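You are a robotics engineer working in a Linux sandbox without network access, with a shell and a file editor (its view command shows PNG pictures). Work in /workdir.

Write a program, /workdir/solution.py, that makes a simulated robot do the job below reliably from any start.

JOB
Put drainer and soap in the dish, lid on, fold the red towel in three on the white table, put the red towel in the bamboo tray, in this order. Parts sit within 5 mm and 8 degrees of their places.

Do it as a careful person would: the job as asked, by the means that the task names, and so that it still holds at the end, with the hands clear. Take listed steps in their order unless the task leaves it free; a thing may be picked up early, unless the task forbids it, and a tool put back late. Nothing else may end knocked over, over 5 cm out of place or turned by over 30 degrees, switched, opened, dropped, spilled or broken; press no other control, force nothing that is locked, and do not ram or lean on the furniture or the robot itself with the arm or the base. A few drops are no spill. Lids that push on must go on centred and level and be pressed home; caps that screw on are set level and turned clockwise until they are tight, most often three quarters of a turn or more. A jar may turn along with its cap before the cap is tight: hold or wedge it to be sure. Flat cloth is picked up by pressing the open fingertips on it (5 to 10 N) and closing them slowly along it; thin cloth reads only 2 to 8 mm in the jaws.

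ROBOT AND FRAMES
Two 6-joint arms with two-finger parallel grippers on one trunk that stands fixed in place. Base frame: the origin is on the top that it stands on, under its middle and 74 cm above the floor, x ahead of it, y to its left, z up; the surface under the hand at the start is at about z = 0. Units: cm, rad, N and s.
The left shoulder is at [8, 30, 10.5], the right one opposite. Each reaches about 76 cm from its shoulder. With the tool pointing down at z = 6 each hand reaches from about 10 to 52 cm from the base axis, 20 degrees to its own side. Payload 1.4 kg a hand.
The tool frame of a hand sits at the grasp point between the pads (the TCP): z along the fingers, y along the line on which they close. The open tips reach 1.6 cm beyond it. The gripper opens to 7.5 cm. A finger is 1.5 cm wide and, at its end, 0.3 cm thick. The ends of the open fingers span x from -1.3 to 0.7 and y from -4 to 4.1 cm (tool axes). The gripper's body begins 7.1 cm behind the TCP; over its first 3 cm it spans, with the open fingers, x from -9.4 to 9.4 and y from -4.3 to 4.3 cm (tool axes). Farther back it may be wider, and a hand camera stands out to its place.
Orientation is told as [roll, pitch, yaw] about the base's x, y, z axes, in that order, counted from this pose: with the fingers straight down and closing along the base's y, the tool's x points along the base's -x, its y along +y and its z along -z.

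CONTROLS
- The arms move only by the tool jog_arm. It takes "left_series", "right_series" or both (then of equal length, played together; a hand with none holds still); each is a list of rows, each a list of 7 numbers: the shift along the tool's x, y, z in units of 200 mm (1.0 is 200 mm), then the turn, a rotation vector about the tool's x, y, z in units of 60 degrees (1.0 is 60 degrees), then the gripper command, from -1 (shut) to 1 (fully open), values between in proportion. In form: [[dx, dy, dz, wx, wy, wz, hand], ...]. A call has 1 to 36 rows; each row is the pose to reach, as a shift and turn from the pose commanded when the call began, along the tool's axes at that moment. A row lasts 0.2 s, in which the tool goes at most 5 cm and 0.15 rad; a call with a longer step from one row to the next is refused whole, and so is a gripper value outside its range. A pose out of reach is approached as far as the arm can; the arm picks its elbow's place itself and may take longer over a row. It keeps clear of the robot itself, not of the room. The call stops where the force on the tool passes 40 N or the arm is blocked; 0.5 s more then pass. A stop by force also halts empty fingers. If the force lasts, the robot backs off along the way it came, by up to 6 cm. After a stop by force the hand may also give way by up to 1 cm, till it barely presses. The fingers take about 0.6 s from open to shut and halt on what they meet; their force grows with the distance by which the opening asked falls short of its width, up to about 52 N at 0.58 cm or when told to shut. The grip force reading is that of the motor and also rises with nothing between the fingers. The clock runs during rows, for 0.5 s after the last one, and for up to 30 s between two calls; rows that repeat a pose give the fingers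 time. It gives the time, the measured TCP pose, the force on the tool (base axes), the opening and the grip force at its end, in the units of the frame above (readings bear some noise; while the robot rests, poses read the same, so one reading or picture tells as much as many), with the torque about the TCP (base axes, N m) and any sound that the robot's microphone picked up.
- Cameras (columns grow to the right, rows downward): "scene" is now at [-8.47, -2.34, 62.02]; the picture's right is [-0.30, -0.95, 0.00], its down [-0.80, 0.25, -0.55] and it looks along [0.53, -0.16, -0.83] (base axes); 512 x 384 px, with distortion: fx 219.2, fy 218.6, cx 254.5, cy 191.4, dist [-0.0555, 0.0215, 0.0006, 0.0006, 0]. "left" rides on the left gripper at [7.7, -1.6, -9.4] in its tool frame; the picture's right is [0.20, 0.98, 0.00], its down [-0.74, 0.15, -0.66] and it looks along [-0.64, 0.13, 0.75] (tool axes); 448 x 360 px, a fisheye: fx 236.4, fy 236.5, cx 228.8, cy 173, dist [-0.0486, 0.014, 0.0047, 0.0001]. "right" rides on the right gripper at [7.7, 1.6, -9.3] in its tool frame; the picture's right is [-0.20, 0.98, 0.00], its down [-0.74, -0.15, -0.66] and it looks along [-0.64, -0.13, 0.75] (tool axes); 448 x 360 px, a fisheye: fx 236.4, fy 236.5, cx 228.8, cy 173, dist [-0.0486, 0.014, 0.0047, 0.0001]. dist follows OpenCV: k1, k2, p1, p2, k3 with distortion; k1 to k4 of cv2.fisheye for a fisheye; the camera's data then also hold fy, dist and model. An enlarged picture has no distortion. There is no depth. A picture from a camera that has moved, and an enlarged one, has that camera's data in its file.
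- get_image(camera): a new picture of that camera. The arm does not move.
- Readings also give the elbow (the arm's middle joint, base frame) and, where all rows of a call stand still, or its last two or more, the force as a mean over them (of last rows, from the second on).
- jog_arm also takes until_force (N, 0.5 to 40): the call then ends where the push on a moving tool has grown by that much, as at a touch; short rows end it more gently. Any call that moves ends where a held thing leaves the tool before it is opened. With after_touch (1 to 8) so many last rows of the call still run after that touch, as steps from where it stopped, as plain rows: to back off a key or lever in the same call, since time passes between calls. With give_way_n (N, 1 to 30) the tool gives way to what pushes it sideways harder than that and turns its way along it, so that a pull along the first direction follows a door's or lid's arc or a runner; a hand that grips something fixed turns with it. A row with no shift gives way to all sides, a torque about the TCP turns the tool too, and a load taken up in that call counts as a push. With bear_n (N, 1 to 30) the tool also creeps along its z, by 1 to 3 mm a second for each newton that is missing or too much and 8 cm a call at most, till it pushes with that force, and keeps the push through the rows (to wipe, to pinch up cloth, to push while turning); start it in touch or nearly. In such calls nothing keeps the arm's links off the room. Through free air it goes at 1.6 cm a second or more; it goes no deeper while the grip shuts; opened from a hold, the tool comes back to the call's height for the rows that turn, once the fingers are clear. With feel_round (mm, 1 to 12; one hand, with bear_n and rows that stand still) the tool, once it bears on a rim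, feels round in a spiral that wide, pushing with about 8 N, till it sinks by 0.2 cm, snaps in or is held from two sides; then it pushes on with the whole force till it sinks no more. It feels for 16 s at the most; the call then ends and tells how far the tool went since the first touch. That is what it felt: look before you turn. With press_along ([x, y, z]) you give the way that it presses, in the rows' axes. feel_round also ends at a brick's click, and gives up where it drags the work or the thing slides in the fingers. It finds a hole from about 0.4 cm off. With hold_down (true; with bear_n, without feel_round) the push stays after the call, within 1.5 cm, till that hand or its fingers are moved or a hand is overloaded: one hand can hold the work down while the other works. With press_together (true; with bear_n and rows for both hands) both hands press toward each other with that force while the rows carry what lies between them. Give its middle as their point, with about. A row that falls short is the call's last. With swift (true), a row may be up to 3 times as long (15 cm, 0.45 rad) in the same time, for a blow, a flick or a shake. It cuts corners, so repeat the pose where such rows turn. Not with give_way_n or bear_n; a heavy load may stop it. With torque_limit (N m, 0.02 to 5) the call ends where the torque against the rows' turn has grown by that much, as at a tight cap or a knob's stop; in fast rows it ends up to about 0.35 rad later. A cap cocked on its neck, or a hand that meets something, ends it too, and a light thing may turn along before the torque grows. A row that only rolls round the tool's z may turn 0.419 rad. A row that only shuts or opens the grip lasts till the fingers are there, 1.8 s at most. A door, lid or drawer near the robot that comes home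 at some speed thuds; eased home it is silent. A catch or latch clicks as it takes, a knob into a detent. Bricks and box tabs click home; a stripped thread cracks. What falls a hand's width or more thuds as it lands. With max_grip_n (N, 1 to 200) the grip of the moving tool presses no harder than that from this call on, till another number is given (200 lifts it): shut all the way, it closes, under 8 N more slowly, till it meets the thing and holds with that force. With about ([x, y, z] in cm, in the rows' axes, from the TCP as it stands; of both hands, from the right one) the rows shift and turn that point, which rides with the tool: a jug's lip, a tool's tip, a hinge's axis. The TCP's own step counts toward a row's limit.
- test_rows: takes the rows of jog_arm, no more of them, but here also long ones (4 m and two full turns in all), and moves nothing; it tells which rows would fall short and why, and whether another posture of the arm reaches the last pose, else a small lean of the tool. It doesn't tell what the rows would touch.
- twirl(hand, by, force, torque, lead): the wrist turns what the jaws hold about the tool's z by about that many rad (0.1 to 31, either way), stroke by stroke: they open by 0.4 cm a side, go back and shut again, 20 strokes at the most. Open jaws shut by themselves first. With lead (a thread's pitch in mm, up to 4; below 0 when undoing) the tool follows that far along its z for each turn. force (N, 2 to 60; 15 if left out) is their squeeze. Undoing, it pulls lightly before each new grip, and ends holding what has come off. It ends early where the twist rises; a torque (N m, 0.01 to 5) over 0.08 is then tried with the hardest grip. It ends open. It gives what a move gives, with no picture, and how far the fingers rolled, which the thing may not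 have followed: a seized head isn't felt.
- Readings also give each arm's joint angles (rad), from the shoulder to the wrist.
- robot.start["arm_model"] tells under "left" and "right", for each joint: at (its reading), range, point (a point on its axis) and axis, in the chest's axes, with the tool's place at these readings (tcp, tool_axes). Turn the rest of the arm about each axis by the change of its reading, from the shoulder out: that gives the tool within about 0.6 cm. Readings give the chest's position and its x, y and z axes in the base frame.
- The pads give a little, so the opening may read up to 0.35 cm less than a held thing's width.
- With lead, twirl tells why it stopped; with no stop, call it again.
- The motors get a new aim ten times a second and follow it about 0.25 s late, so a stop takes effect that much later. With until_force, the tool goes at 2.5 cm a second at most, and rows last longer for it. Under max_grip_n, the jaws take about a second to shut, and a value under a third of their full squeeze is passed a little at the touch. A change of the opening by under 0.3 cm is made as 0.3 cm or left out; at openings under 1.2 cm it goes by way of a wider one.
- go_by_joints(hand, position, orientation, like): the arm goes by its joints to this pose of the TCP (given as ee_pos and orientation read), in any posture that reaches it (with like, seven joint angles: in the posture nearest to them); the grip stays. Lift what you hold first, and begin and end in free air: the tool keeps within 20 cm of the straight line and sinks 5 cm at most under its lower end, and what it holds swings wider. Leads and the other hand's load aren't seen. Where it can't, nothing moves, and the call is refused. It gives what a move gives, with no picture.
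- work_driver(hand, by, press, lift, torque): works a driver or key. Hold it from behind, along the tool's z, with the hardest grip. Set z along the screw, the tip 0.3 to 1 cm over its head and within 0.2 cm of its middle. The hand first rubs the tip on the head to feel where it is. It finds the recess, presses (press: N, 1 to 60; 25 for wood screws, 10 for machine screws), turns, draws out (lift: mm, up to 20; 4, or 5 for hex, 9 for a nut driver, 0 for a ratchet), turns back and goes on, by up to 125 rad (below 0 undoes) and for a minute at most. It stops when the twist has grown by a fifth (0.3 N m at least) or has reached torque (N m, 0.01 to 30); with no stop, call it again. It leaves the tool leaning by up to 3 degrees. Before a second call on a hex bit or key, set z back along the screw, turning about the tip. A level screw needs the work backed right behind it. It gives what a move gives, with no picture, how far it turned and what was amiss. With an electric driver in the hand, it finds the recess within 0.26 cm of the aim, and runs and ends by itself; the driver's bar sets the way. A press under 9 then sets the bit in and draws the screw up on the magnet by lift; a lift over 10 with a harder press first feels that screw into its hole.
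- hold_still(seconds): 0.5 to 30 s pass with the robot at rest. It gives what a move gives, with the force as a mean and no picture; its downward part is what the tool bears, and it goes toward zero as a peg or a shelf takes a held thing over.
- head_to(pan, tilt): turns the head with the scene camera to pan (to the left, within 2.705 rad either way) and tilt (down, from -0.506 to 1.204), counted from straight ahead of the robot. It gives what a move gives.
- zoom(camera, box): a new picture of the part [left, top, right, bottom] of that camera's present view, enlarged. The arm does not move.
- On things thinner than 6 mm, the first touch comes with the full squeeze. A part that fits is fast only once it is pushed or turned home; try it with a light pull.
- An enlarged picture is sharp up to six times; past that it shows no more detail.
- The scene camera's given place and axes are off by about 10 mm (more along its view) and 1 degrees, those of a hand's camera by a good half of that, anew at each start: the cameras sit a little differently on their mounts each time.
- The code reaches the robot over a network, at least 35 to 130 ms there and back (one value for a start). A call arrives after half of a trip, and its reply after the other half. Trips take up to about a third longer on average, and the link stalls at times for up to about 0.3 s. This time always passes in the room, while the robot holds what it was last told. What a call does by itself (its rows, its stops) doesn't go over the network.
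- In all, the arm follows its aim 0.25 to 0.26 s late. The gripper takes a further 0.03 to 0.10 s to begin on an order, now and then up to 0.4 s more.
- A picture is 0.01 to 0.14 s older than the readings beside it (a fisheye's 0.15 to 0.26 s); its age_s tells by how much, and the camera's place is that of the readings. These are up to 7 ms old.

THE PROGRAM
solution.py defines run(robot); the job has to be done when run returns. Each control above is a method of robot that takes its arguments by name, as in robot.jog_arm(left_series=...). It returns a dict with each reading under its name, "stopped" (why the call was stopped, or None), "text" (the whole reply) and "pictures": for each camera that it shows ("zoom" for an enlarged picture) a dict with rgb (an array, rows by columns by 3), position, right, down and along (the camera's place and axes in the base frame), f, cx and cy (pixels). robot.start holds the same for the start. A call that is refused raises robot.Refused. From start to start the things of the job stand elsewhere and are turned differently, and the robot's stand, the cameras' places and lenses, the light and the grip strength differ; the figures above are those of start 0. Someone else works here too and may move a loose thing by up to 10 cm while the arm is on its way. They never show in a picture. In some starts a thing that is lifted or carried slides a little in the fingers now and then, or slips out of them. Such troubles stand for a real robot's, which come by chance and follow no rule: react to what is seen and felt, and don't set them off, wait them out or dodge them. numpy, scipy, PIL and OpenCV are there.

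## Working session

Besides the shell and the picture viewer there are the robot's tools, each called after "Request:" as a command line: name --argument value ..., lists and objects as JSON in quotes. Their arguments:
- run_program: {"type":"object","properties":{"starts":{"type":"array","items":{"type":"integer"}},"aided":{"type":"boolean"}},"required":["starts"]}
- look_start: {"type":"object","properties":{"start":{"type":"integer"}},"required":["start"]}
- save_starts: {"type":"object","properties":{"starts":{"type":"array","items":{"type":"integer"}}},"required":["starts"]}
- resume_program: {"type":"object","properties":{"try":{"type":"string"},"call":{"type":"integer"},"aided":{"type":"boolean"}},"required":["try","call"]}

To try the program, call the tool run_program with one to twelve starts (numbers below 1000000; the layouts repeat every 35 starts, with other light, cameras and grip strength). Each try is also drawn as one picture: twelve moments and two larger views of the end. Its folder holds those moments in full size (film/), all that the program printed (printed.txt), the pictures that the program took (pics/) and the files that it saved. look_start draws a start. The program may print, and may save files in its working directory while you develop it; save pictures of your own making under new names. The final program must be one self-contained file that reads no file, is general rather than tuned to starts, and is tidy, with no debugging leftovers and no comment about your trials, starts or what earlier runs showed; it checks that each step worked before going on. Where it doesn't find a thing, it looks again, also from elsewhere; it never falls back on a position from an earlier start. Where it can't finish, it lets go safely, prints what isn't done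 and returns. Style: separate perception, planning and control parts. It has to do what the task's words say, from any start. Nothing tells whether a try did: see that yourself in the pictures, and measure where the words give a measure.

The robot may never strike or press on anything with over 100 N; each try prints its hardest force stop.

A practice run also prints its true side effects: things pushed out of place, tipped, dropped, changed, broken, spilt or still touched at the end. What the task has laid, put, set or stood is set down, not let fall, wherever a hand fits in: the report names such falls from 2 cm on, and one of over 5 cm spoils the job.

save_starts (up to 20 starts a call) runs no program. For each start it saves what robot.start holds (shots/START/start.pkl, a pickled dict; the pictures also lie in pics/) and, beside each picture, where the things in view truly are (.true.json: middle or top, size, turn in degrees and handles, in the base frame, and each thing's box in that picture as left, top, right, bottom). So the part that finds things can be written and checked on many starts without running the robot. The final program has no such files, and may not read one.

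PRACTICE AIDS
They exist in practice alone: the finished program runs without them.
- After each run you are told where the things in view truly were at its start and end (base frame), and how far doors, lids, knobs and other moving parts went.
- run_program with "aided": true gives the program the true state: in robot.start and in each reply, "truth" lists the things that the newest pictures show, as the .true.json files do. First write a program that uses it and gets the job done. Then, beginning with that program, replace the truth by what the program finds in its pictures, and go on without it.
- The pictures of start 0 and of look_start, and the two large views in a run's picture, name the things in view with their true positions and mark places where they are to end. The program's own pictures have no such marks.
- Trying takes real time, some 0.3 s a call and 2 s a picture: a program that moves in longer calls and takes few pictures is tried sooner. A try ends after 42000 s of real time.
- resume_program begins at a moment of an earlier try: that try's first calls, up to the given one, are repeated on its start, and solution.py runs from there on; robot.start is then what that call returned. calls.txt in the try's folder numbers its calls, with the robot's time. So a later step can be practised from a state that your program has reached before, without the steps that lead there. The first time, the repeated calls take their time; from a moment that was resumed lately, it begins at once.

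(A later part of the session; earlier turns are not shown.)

View /workdir/dev/t.png

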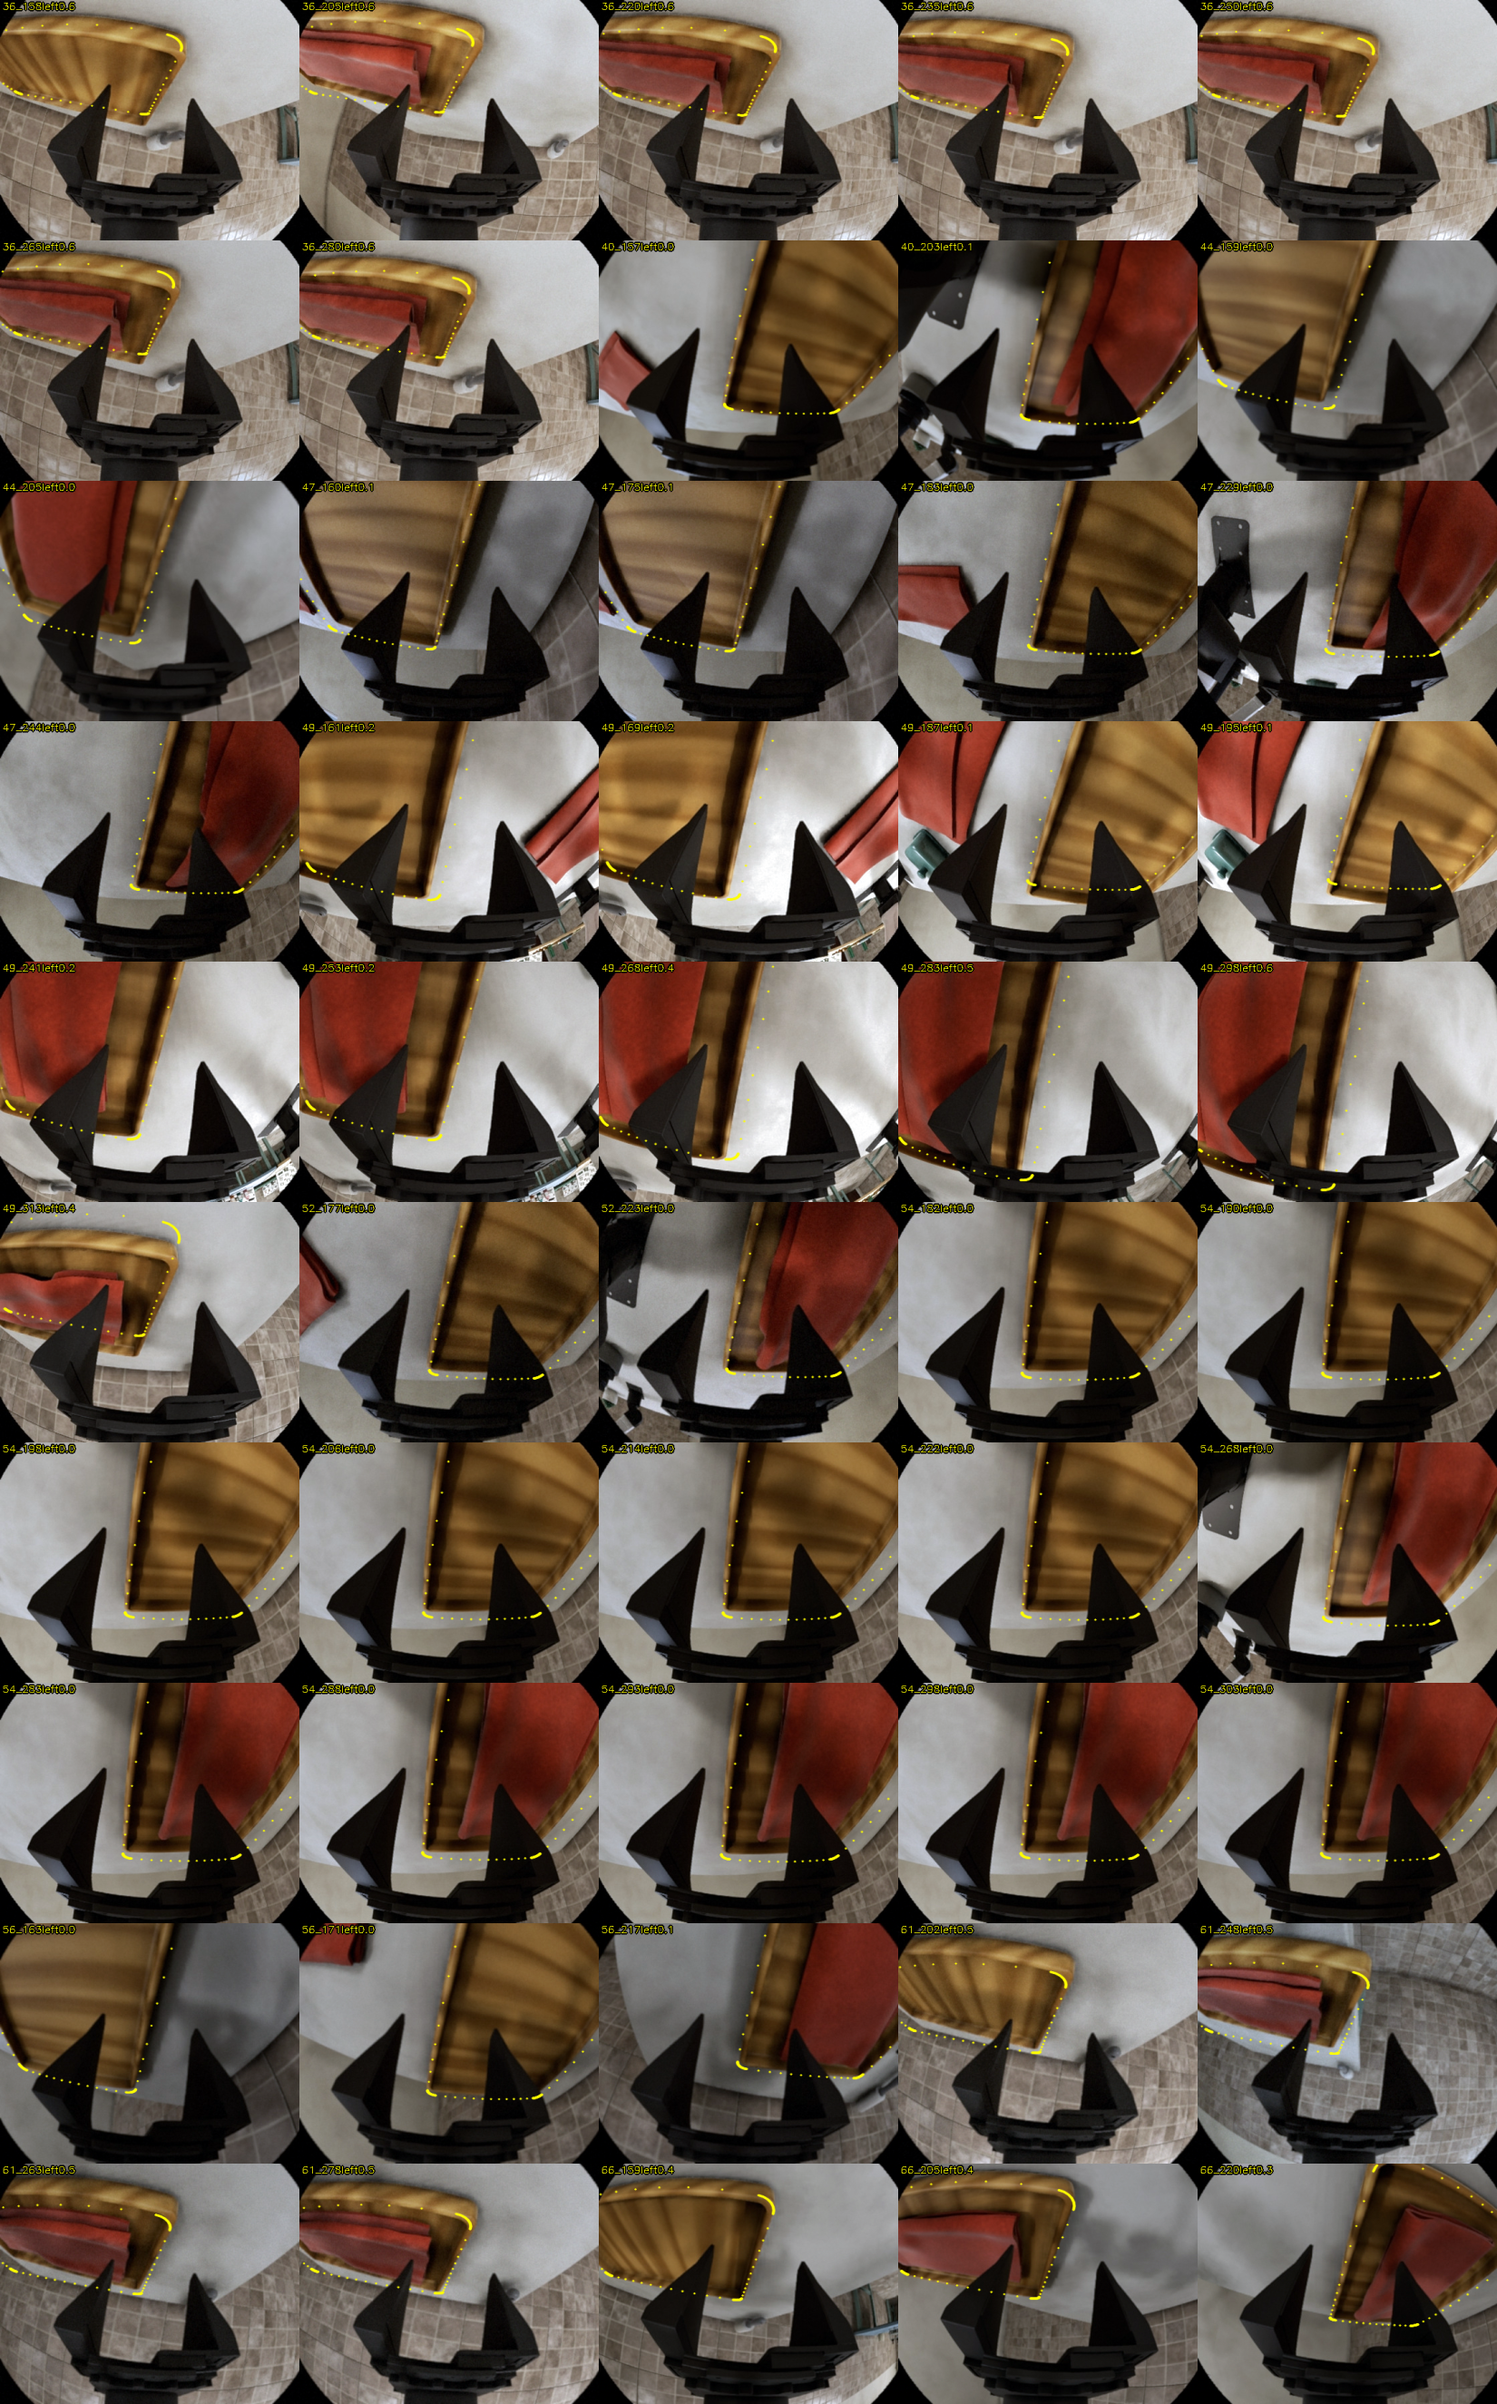

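```bash
cd /workdir; wc -l dev/src/*; cat dev/mk.sh; cat dev/exp/p2.py
```

```text
    24 dev/src/10_head.py
   255 dev/src/20_geom.py
   133 dev/src/30_control.py
   279 dev/src/40_percep.py
   187 dev/src/42_things.py
   132 dev/src/44_scene.py
   156 dev/src/45_towel.py
    90 dev/src/50_plan.py
   208 dev/src/52_plan_parts.py
   318 dev/src/54_plan_towel.py
   137 dev/src/56_plan_tray.py
   303 dev/src/60_job.py
   222 dev/src/62_job_towel.py
  2444 total
#!/bin/bash
cd /workdir; cat dev/src/*.py dev/spy.py $(for x in "$@"; do echo dev/exp/$x.py; done) > solution.py && python3 -m py_compile solution.py
def finish(place, F):
    try: F.run()
    finally: note('BACK', F.sliding.put_back())
    F.look(); t = true_thing(TRAY); measure(F, 'end', np.array([*t['centre'][:2], np.radians(t['yaw'])]))
    note('DONE')
def measure(F, tag, goal):
    F.eyes.look('scene'); C = np.array(SPY.truth('towel')['own_corners']); L = (C[:, :2] - goal[:2]) @ turn_about(2, goal[2])[:2, :2]
    a, b = sorted([L[:2], L[2:]], key=lambda e: e[:, 0].mean()); a, b = (e[np.argsort(e[:, 1])] for e in (a, b))
    note('M', tag, a, b, 'len', distance(*a), distance(*b), SPY.truth('towel')['lies_open'], SPY.truth('towel')['top_z'])
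@guarded
def run(robot):
    place=Workplace(robot); place.begin()
    if robot.start['time'] > 1:
        place.survey((TRAY, LID)); F = Folding(place, Sliding(place))
        if F.look().is_stack(): F.folded = np.pi
        return finish(place, F)
    place.survey((TRAY, DISH, LID, SOAP, DRAINER)); Assembly(place).run()
    note('PARTS', [truth_error(s) for s in Assembly.ORDER])
    finish(place, Folding(place, Sliding(place)))
```

```bash
cd /workdir/dev/src; cat 10_head.py 20_geom.py 30_control.py
```

```text
"""Assemble the soap dish, fold the towel in three and lay it in the tray.

Lengths are in cm and angles in rad, in the robot's base frame. A pose is a pair (position, rotation matrix).
The file has five parts: geometry, control, perception, planning and the job itself.
"""
import itertools
from dataclasses import dataclass, field, replace
from functools import partial

import cv2
import numpy as np
from scipy import ndimage
from scipy.optimize import least_squares
from scipy.spatial.transform import Rotation

HANDS = ("left", "right")
SIDE = {"left": 1.0, "right": -1.0}
UP = np.array([0.0, 0.0, 1.0])


class Failed(Exception):
    """A step did not work out."""


# ======================================================================================================================
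# Geometry and the model of the arms
# ======================================================================================================================

DOWN = np.diag([-1.0, 1.0, -1.0])
OPEN = 7.5
TIP = np.array([0.1, 0.0, 1.6])
SHOULDER_HEIGHT, SHOULDER_OUT = 10.48, 2.0
UPPER_ARM, FOREARM, WRIST, ELBOW_BEND = 26.4, 25.23, 7.4, 0.2403
WRIST_TO_TCP = np.array([4.41, 0.0, 16.63])
LIMITS = np.array([[-2.58, 3.02], [-1.536, 2.059], [0.5, 3.054], [-1.536, 1.536], [0.035, 3.107], [-2.059, 2.059]])
DEAD_BAND = np.array([0.006, 0.013, 0.010, 0.011, 0.002, 0.006])
STIFFNESS = np.array([8000.0, 8000.0, 8000.0, 1000.0, 1000.0, 1000.0])
PARKED = np.array([0.0, -0.62, 1.42, 1.0, np.pi / 2, 0.0])
LOOKOUT = np.array([0.0, 0.1, 1.25, 1.5, np.pi / 2, 0.0])
POLE_RADIUS = 2.2

# Spheres that cover an arm: link (0 base, 1 upper arm, 2 forearm, 3 wrist, 4 tool), place in its frame, radius.
ARM_SPHERES = np.array([
    [0, 0, 0, 2, 6], [0, 0, 0, 6, 5.9], [0, 1.9, 0, 9.1, 5.9], [0, 0, 7, 0, 3], [0, 1.3, -7.7, 1.1, 4.7],
    [1, 0, 0, 5.5, 4.8], [1, 0, 0, 14, 3.6], [1, 0, 0, 21, 4.4], [1, 0, 0, 26.4, 5],
    [2, -3, -1.5, 6, 4.3], [2, -2.1, 0.5, 12, 3], [2, -2, 0.5, 17, 2.8], [2, -1.8, 0.5, 22, 2.6],
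    [3, -0.6, -1, -0.4, 3.5], [3, -0.6, -1, 5.6, 3], [3, -7.4, 0, 7.2, 3.1],
    [4, -4.4, 0, -14.3, 3.2], [4, -4.4, 0, -10, 3.2], [4, -8.4, 4, -8.5, 2], [4, -8.4, -4, -8.5, 2],
    [4, -0.8, 3.3, -8.3, 1.9], [4, -0.8, -3.3, -8.3, 1.9], [4, 3.5, -0.8, -10.5, 1.3], [4, 7.9, -1.7, -10.5, 2.2]])
LINK = ARM_SPHERES[:, 0].astype(int)
RADII = ARM_SPHERES[:, 4]
OWN_BODY = np.flatnonzero((LINK == 0) | ((LINK == 1) & (ARM_SPHERES[:, 3] < 18)))
OWN_HAND = np.flatnonzero(LINK >= 3)


def turn_about(axis, angle):
    """Rotation matrices about a base axis (0, 1, 2) for an angle or an array of them."""
    angle = np.asarray(angle, float)
    first, second = (axis + 1) % 3, (axis + 2) % 3
    out = np.zeros(angle.shape + (3, 3))
    out[..., axis, axis] = 1.0
    out[..., first, first] = out[..., second, second] = np.cos(angle)
    out[..., second, first] = np.sin(angle)
    out[..., first, second] = -np.sin(angle)
    return out


def rotation_vector(rot):
    return Rotation.from_matrix(rot).as_rotvec()


def rotation_matrix(vector):
    return Rotation.from_rotvec(vector).as_matrix()


def unit(vector):
    return np.asarray(vector, float) / np.linalg.norm(vector, axis=-1, keepdims=True)


def heading(vector):
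    return np.arctan2(vector[..., 1], vector[..., 0])


def direction(angle):
    return np.stack([np.cos(angle), np.sin(angle)], -1)


def normal(vector):
    """A plane vector turned left by a right angle."""
    return np.stack([-vector[..., 1], vector[..., 0]], -1)


def wrap(angle, period=2 * np.pi):
    return (angle + period / 2) % period - period / 2


def at_height(xy, z):
    xy = np.asarray(xy, float)[..., :2]
    return np.concatenate([xy, np.broadcast_to(z, xy.shape[:-1])[..., None]], -1)


def tool_axes(yaw, tilt=0.0, toward=None):
    """The fingers down and turned by yaw, then swung up by tilt so that they point to the heading `toward`."""
    toward = yaw if toward is None else toward
    return turn_about(2, toward) @ turn_about(1, -np.asarray(tilt)) @ turn_about(2, np.asarray(yaw) - toward) @ DOWN


def standing(xy, yaw, height=0.0):
    return at_height(xy, height), turn_about(2, yaw)


def yaw_of(pose):
    return heading(pose[1][..., 0])


def placed(points, pose):
    return pose[0] + points @ pose[1].T


def compose(outer, inner):
    return placed(inner[0], outer), outer[1] @ inner[1]


def inverted(pose):
    return -pose[0] @ pose[1], pose[1].T


def raised(pose, by):
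    return pose[0] + by * UP, pose[1]


def distance(first, second):
    """How far apart two places are, seen from above."""
    return np.linalg.norm(np.asarray(first, float)[..., :2] - np.asarray(second, float)[..., :2], axis=-1)


def square_grid(centre, half, step):
    line = np.arange(-half, half + step / 2, step)
    return np.asarray(centre, float)[:2] + np.stack(np.meshgrid(line, line), -1)


def hinge(value):
    return np.maximum(value, 0)


def at_site(sites, ahead, across):
    """A point given in the axes of a site, which is a place on the table with a heading: (x, y, yaw)."""
    along = direction(sites[..., 2])
    return sites[..., :2] + np.asarray(ahead)[..., None] * along + np.asarray(across)[..., None] * normal(along)


def site_between(left, right):
    return np.append((left[:2] + right[:2]) / 2, heading(normal(right - left)))


def blend(first, second, share):
    """The pose that lies this share of the way from the first to the second."""
    turn = rotation_vector(first[1].T @ second[1])
    return first[0] + (second[0] - first[0]) * share, first[1] @ rotation_matrix(turn * share)


def tip_of(pose):
    """The point between the fingertips."""
    return pose[0] + pose[1] @ TIP


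def tcp_for(tip, rot):
    return np.asarray(tip, float) - rot @ TIP


def arm_base(hand):
    return np.array([6.0, 30.0 * SIDE[hand], 0.0])


def bearing(hand, point):
    return heading(np.asarray(point, float)[..., :2] - arm_base(hand)[:2])


def link_frames(hand, joints):
    """Origins and axes of the five links, the tool last, for one set of joint angles or an array of them."""
    q = np.moveaxis(np.asarray(joints, float), -1, 0)
    base = turn_about(2, -SIDE[hand] * q[0])
    upper = base @ turn_about(1, q[1])
    fore = base @ turn_about(1, q[1] + q[2] - ELBOW_BEND)
    wrist = base @ turn_about(1, q[1] + q[2] + q[3])
    tool = wrist @ turn_about(0, -SIDE[hand] * (q[4] - np.pi / 2)) @ turn_about(2, -SIDE[hand] * q[5])
    shoulder = arm_base(hand) + SHOULDER_HEIGHT * UP + SHOULDER_OUT * base[..., 0]
    elbow = shoulder + UPPER_ARM * upper[..., 2]
    knuckle = elbow + FOREARM * fore[..., 2]
    tcp = knuckle + WRIST * wrist[..., 2] + tool @ WRIST_TO_TCP
    origins = np.stack([np.broadcast_to(arm_base(hand), tcp.shape), shoulder, elbow, knuckle, tcp], -2)
    return origins, np.stack([base, upper, fore, wrist, tool], -3)


def forward(hand, joints):
    origins, axes = link_frames(hand, joints)
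    return origins[..., 4, :], axes[..., 4, :, :]


def inverse(hand, position, rot):
    """Joint angles (elbow up) for one pose or an array of them; NaN where the arm is too short."""
    wrist = position - rot @ WRIST_TO_TCP - arm_base(hand) - SHOULDER_HEIGHT * UP
    azimuth = heading(wrist)
    local = turn_about(2, -azimuth) @ rot
    pitch = np.arctan2(local[..., 0, 2], local[..., 2, 2]) % (2 * np.pi)
    sideways = -np.arcsin(np.clip(local[..., 1, 2], -1, 1))
    roll = np.arctan2(local[..., 1, 0], local[..., 1, 1])
    out = np.hypot(wrist[..., 0], wrist[..., 1]) - SHOULDER_OUT - WRIST * np.sin(pitch)
    up = wrist[..., 2] - WRIST * np.cos(pitch)
    cosine = (out ** 2 + up ** 2 - UPPER_ARM ** 2 - FOREARM ** 2) / (2 * UPPER_ARM * FOREARM)
    cosine = np.where(np.abs(cosine) <= 1, cosine, np.nan)
    elbow = np.arccos(cosine)
    shoulder = np.arctan2(out, up) - np.arctan2(FOREARM * np.sin(elbow), UPPER_ARM + FOREARM * cosine)
    return np.stack([-SIDE[hand] * azimuth, shoulder, elbow + ELBOW_BEND, pitch - shoulder - elbow - ELBOW_BEND,
                     np.pi / 2 - SIDE[hand] * sideways, -SIDE[hand] * roll], -1)


def joint_room(joints):
    """How far the joints are from their nearest end; negative where the pose is out of reach."""
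    return np.nan_to_num(np.minimum(joints - LIMITS[:, 0], LIMITS[:, 1] - joints).min(-1), nan=-1.0)


def leaning(hand, pose, by):
    """The pose with the fingers swung outward, away from the arm's base."""
    return pose[0], rotation_matrix(-by * at_height(normal(direction(bearing(hand, pose[0]))), 0.0)) @ pose[1]


def reaching(hand, pose, most_lean):
    """Joint angles for a pose, with the tool leaning outward as little as it has to; None if that is too much."""
    options = (inverse(hand, *leaning(hand, pose, lean)) for lean in np.arange(0, most_lean + 1e-6, 0.02))
    return next((joints for joints in options if joint_room(joints) > 0.02), None)


def within_reach(hand, pose):
    """The pose with the tool leaning outward as far as it has to."""
    joints = reaching(hand, pose, 0.6)
    return pose if joints is None else forward(hand, joints)


def pressing(hand, pose, force):
    """The command with which soft joints press the fingertips, which rest at this pose, straight down with this force."""
    joints = inverse(hand, *pose[:2])
    levers = (tip_of(forward(hand, joints + 1e-4 * np.eye(6))) - tip_of(forward(hand, joints)))[:, 2] / 1e-4
    return (*forward(hand, np.clip(joints - force * levers / STIFFNESS, *(LIMITS.T + [[0.01], [-0.01]]))), *pose[2:])


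def arm_spheres(hand, joints, opening=0.0):
    """Centres and radii of spheres that cover the arm; the last eight are the fingers, the very last two their tips."""
    origins, axes = link_frames(hand, np.nan_to_num(joints))
    half = opening / 2
    fingers = np.array([[x, side * (half + y), z, radius] for x, y, z, radius in
                        ((-2.6, 1.0, -5.5, 1.7), (-1.5, 0.7, -3.0, 1.3), (-0.7, 0.4, -0.8, 1.0), (-0.3, 0.1, 0.9, 0.7))
                        for side in (-1, 1)])
    places = np.vstack([ARM_SPHERES[:, 1:4] * [1, SIDE[hand], 1], fingers[:, :3]])
    links = np.append(LINK, [4] * len(fingers))
    centres = origins[..., links, :] + np.einsum("...kab,kb->...ka", axes[..., links, :, :], places)
    return centres, np.append(RADII, fingers[:, 3])


def sphere_gap(first, second):
    apart = np.linalg.norm(first[0][..., :, None, :] - second[0][..., None, :, :], axis=-1)
    return (apart - first[1][:, None] - second[1]).min((-1, -2))


def body_gap(points):
    """How far points near the table are from the arms' base plates and the camera pole."""
    plates = np.abs(np.abs(points[..., :2]) - (6, 30)) - (4.5, 10.5)
    return np.minimum(np.linalg.norm(np.maximum(plates, 0), axis=-1), distance(points, (0, 0)) - 5.5)


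def own_gap(spheres):
    """The least gap between an arm's hand and its own base, and between the arm and the camera pole."""
    centres, radii = spheres
    hand = np.append(OWN_HAND, np.arange(len(RADII), len(radii)))
    to_base = sphere_gap((centres[..., hand, :], radii[hand]), (centres[..., OWN_BODY, :], radii[OWN_BODY]))
    pole = np.where(centres[..., 2] - radii < 4, 5.0, POLE_RADIUS)
    return np.minimum(to_base, (np.hypot(centres[..., 0], centres[..., 1]) - radii - pole).min(-1))


# ======================================================================================================================
# Control
# ======================================================================================================================

class Arms:
    """Moves the arms along paths of poses and keeps track of the pose and opening that each one was last told."""

    ROWS, ROW_SHIFT, ROW_TURN = 36, 4.9, 0.147
    SWING = np.array([0.7, 1, 1, 1, 1, 0.7])

    def __init__(self, robot):
        self.robot = robot
        self.reading = robot.start
        self.aim = {hand: self.pose(hand) for hand in HANDS}
        self.opening = {hand: OPEN if self.width(hand) > 1 else 0.0 for hand in HANDS}

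    def pose(self, hand):
        turned = Rotation.from_euler("xyz", self.reading[f"{hand}_orientation"]).as_matrix()
        return np.array(self.reading[f"{hand}_ee_pos"], float), turned @ DOWN

    def joints(self, hand):
        return np.delete(self.reading[f"{hand}_joint angles"], 2)

    def width(self, hand):
        return self.reading[f"{hand}_width"]

    def call(self, control, **arguments):
        try:
            reply = getattr(self.robot, control)(**arguments)
        except self.robot.Refused as reason:
            raise Failed(f"the robot refused {control}: {reason}") from reason
        if "left_ee_pos" in reply:
            self.reading = reply
        return reply

    def steps(self, paths, shift, turn):
        """Cuts paths of equal length into rows that both hands can play together."""
        rows = {hand: [] for hand in paths}
        last = {hand: (*self.aim[hand], self.opening[hand]) for hand in paths}
        for points in zip(*paths.values()):
            goals = {hand: (np.asarray(p[0], float), p[1], p[2] if len(p) > 2 else last[hand][2])
                     for hand, p in zip(paths, points)}
            count = max(max(np.linalg.norm(goal[0] - last[hand][0]) / shift,
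                            np.linalg.norm(rotation_vector(last[hand][1].T @ goal[1])) / turn, 1)
                        for hand, goal in goals.items())
            count = int(np.ceil(count))
            for hand, goal in goals.items():
                rows[hand] += [(*blend(last[hand], goal, (k + 1) / count), goal[2]) for k in range(count)]
            last = goals
        return rows

    def eased(self, hand, rows):
        """The rows with a start and a stop that take one swing of the hanging towel, and so don't set it swinging."""
        rows = [(*self.aim[hand], rows[0][2])] + rows
        progress = np.cumsum(np.convolve(np.ones(len(rows) - 1), self.SWING / self.SWING.sum()))
        index = np.minimum(progress.astype(int), len(rows) - 2)
        return [(*blend(rows[k], rows[k + 1], share), rows[k + 1][2]) for k, share in zip(index, progress - index)]

    def follow(self, paths, shift=ROW_SHIFT, turn=ROW_TURN, ease=False, **options):
        """Plays paths of (position, rotation[, opening]); tells whether they were played to the end."""
        rows = self.steps(paths, shift, turn)
        if ease:
            rows = {hand: self.eased(hand, series) for hand, series in rows.items()}
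        for first in range(0, len(next(iter(rows.values()))), self.ROWS):
            chunk = {hand: series[first:first + self.ROWS] for hand, series in rows.items()}
            before = {hand: self.joints(hand) for hand in chunk}
            series = {f"{hand}_series": [self.encode(hand, *row) for row in chunk[hand]] for hand in chunk}
            reply = self.call("jog_arm", **series, **options)
            cut_short = bool(reply["stopped"]) or "out of reach" in reply["text"]
            for hand in chunk:
                if not cut_short:
                    self.aim[hand], self.opening[hand] = chunk[hand][-1][:2], chunk[hand][-1][2]
                elif "on the row's line" in (reply["stopped"] or ""):
                    self.rest_on_path(hand, [(*self.aim[hand], self.opening[hand])] + chunk[hand])
                else:
                    self.opening[hand] = chunk[hand][0][2]
                    self.resync(hand, before[hand])
            if cut_short:
                return False
        return True

    def encode(self, hand, position, rot, opening):
        start, axes = self.aim[hand]
        row = [*(axes.T @ (position - start) / 20), *(rotation_vector(axes.T @ rot) / (np.pi / 3)),
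               np.clip(2 * opening / OPEN - 1, -1, 1)]
        return [float(value) for value in row]

    def rest_on_path(self, hand, rows):
        """After a touch the command lies on the path, as far along as the tool got."""
        points = [(*blend(a, b, share), b[2]) for a, b in zip(rows, rows[1:]) for share in np.linspace(0, 1, 8)]
        nearest = min(points, key=lambda point: np.linalg.norm(point[0] - self.pose(hand)[0]))
        self.aim[hand], self.opening[hand] = nearest[:2], nearest[2]

    def resync(self, hand, earlier_joints):
        """Works out the command from the readings: a joint trails it by its friction, the way that it last moved."""
        joints = self.joints(hand)
        self.aim[hand] = forward(hand, joints + DEAD_BAND * np.clip((joints - earlier_joints) / 0.01, -1, 1))

    def go(self, goals, **options):
        return self.follow({hand: [goal] for hand, goal in goals.items()}, **options)

    def shift(self, hand, by, **options):
        return self.go({hand: (self.aim[hand][0] + by, self.aim[hand][1])}, **options)

    def set_jaws(self, hands, opening, **options):
        return self.go({hand: (*self.aim[hand], opening) for hand in hands}, **options)

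    def overshoot(self, hand, pose):
        """The command that brings the readings to this pose in spite of the joints' friction."""
        joints = reaching(hand, pose, 0.16)
        if joints is None:
            raise Failed(f"the {hand} hand cannot reach its aim")
        return (*forward(hand, joints + DEAD_BAND * np.clip((joints - self.joints(hand)) / 0.004, -1, 1)), *pose[2:])

    def leading(self, hand, path):
        """The commands that keep the readings on a path of poses in spite of the joints' friction."""
        commands, last = [], self.joints(hand)
        lead = np.nan_to_num(inverse(hand, *self.aim[hand]) - last)
        for joints in (inverse(hand, *pose) for pose in path):
            lead, last = np.clip(lead + DEAD_BAND * (joints - last) / 0.004, -DEAD_BAND, DEAD_BAND), joints
            commands.append(forward(hand, joints + lead))
        return commands

    def settle(self, goals, shift=2.0, **options):
        """A short, straight move that ends with the readings, rather than the command, at the goals."""
        return self.go({hand: self.overshoot(hand, goal) for hand, goal in goals.items()}, shift=shift, **options)

    def approach(self, hand, goal, trim, shift=1.0):
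        """One of a series of short moves in free air. `trim` makes up for what the earlier ones missed; gives the next one's."""
        self.settle({hand: (goal[0] + trim, *goal[1:])}, shift)
        return np.clip(trim + 0.45 * (goal[0] - self.pose(hand)[0]), -0.5, 0.5)
```

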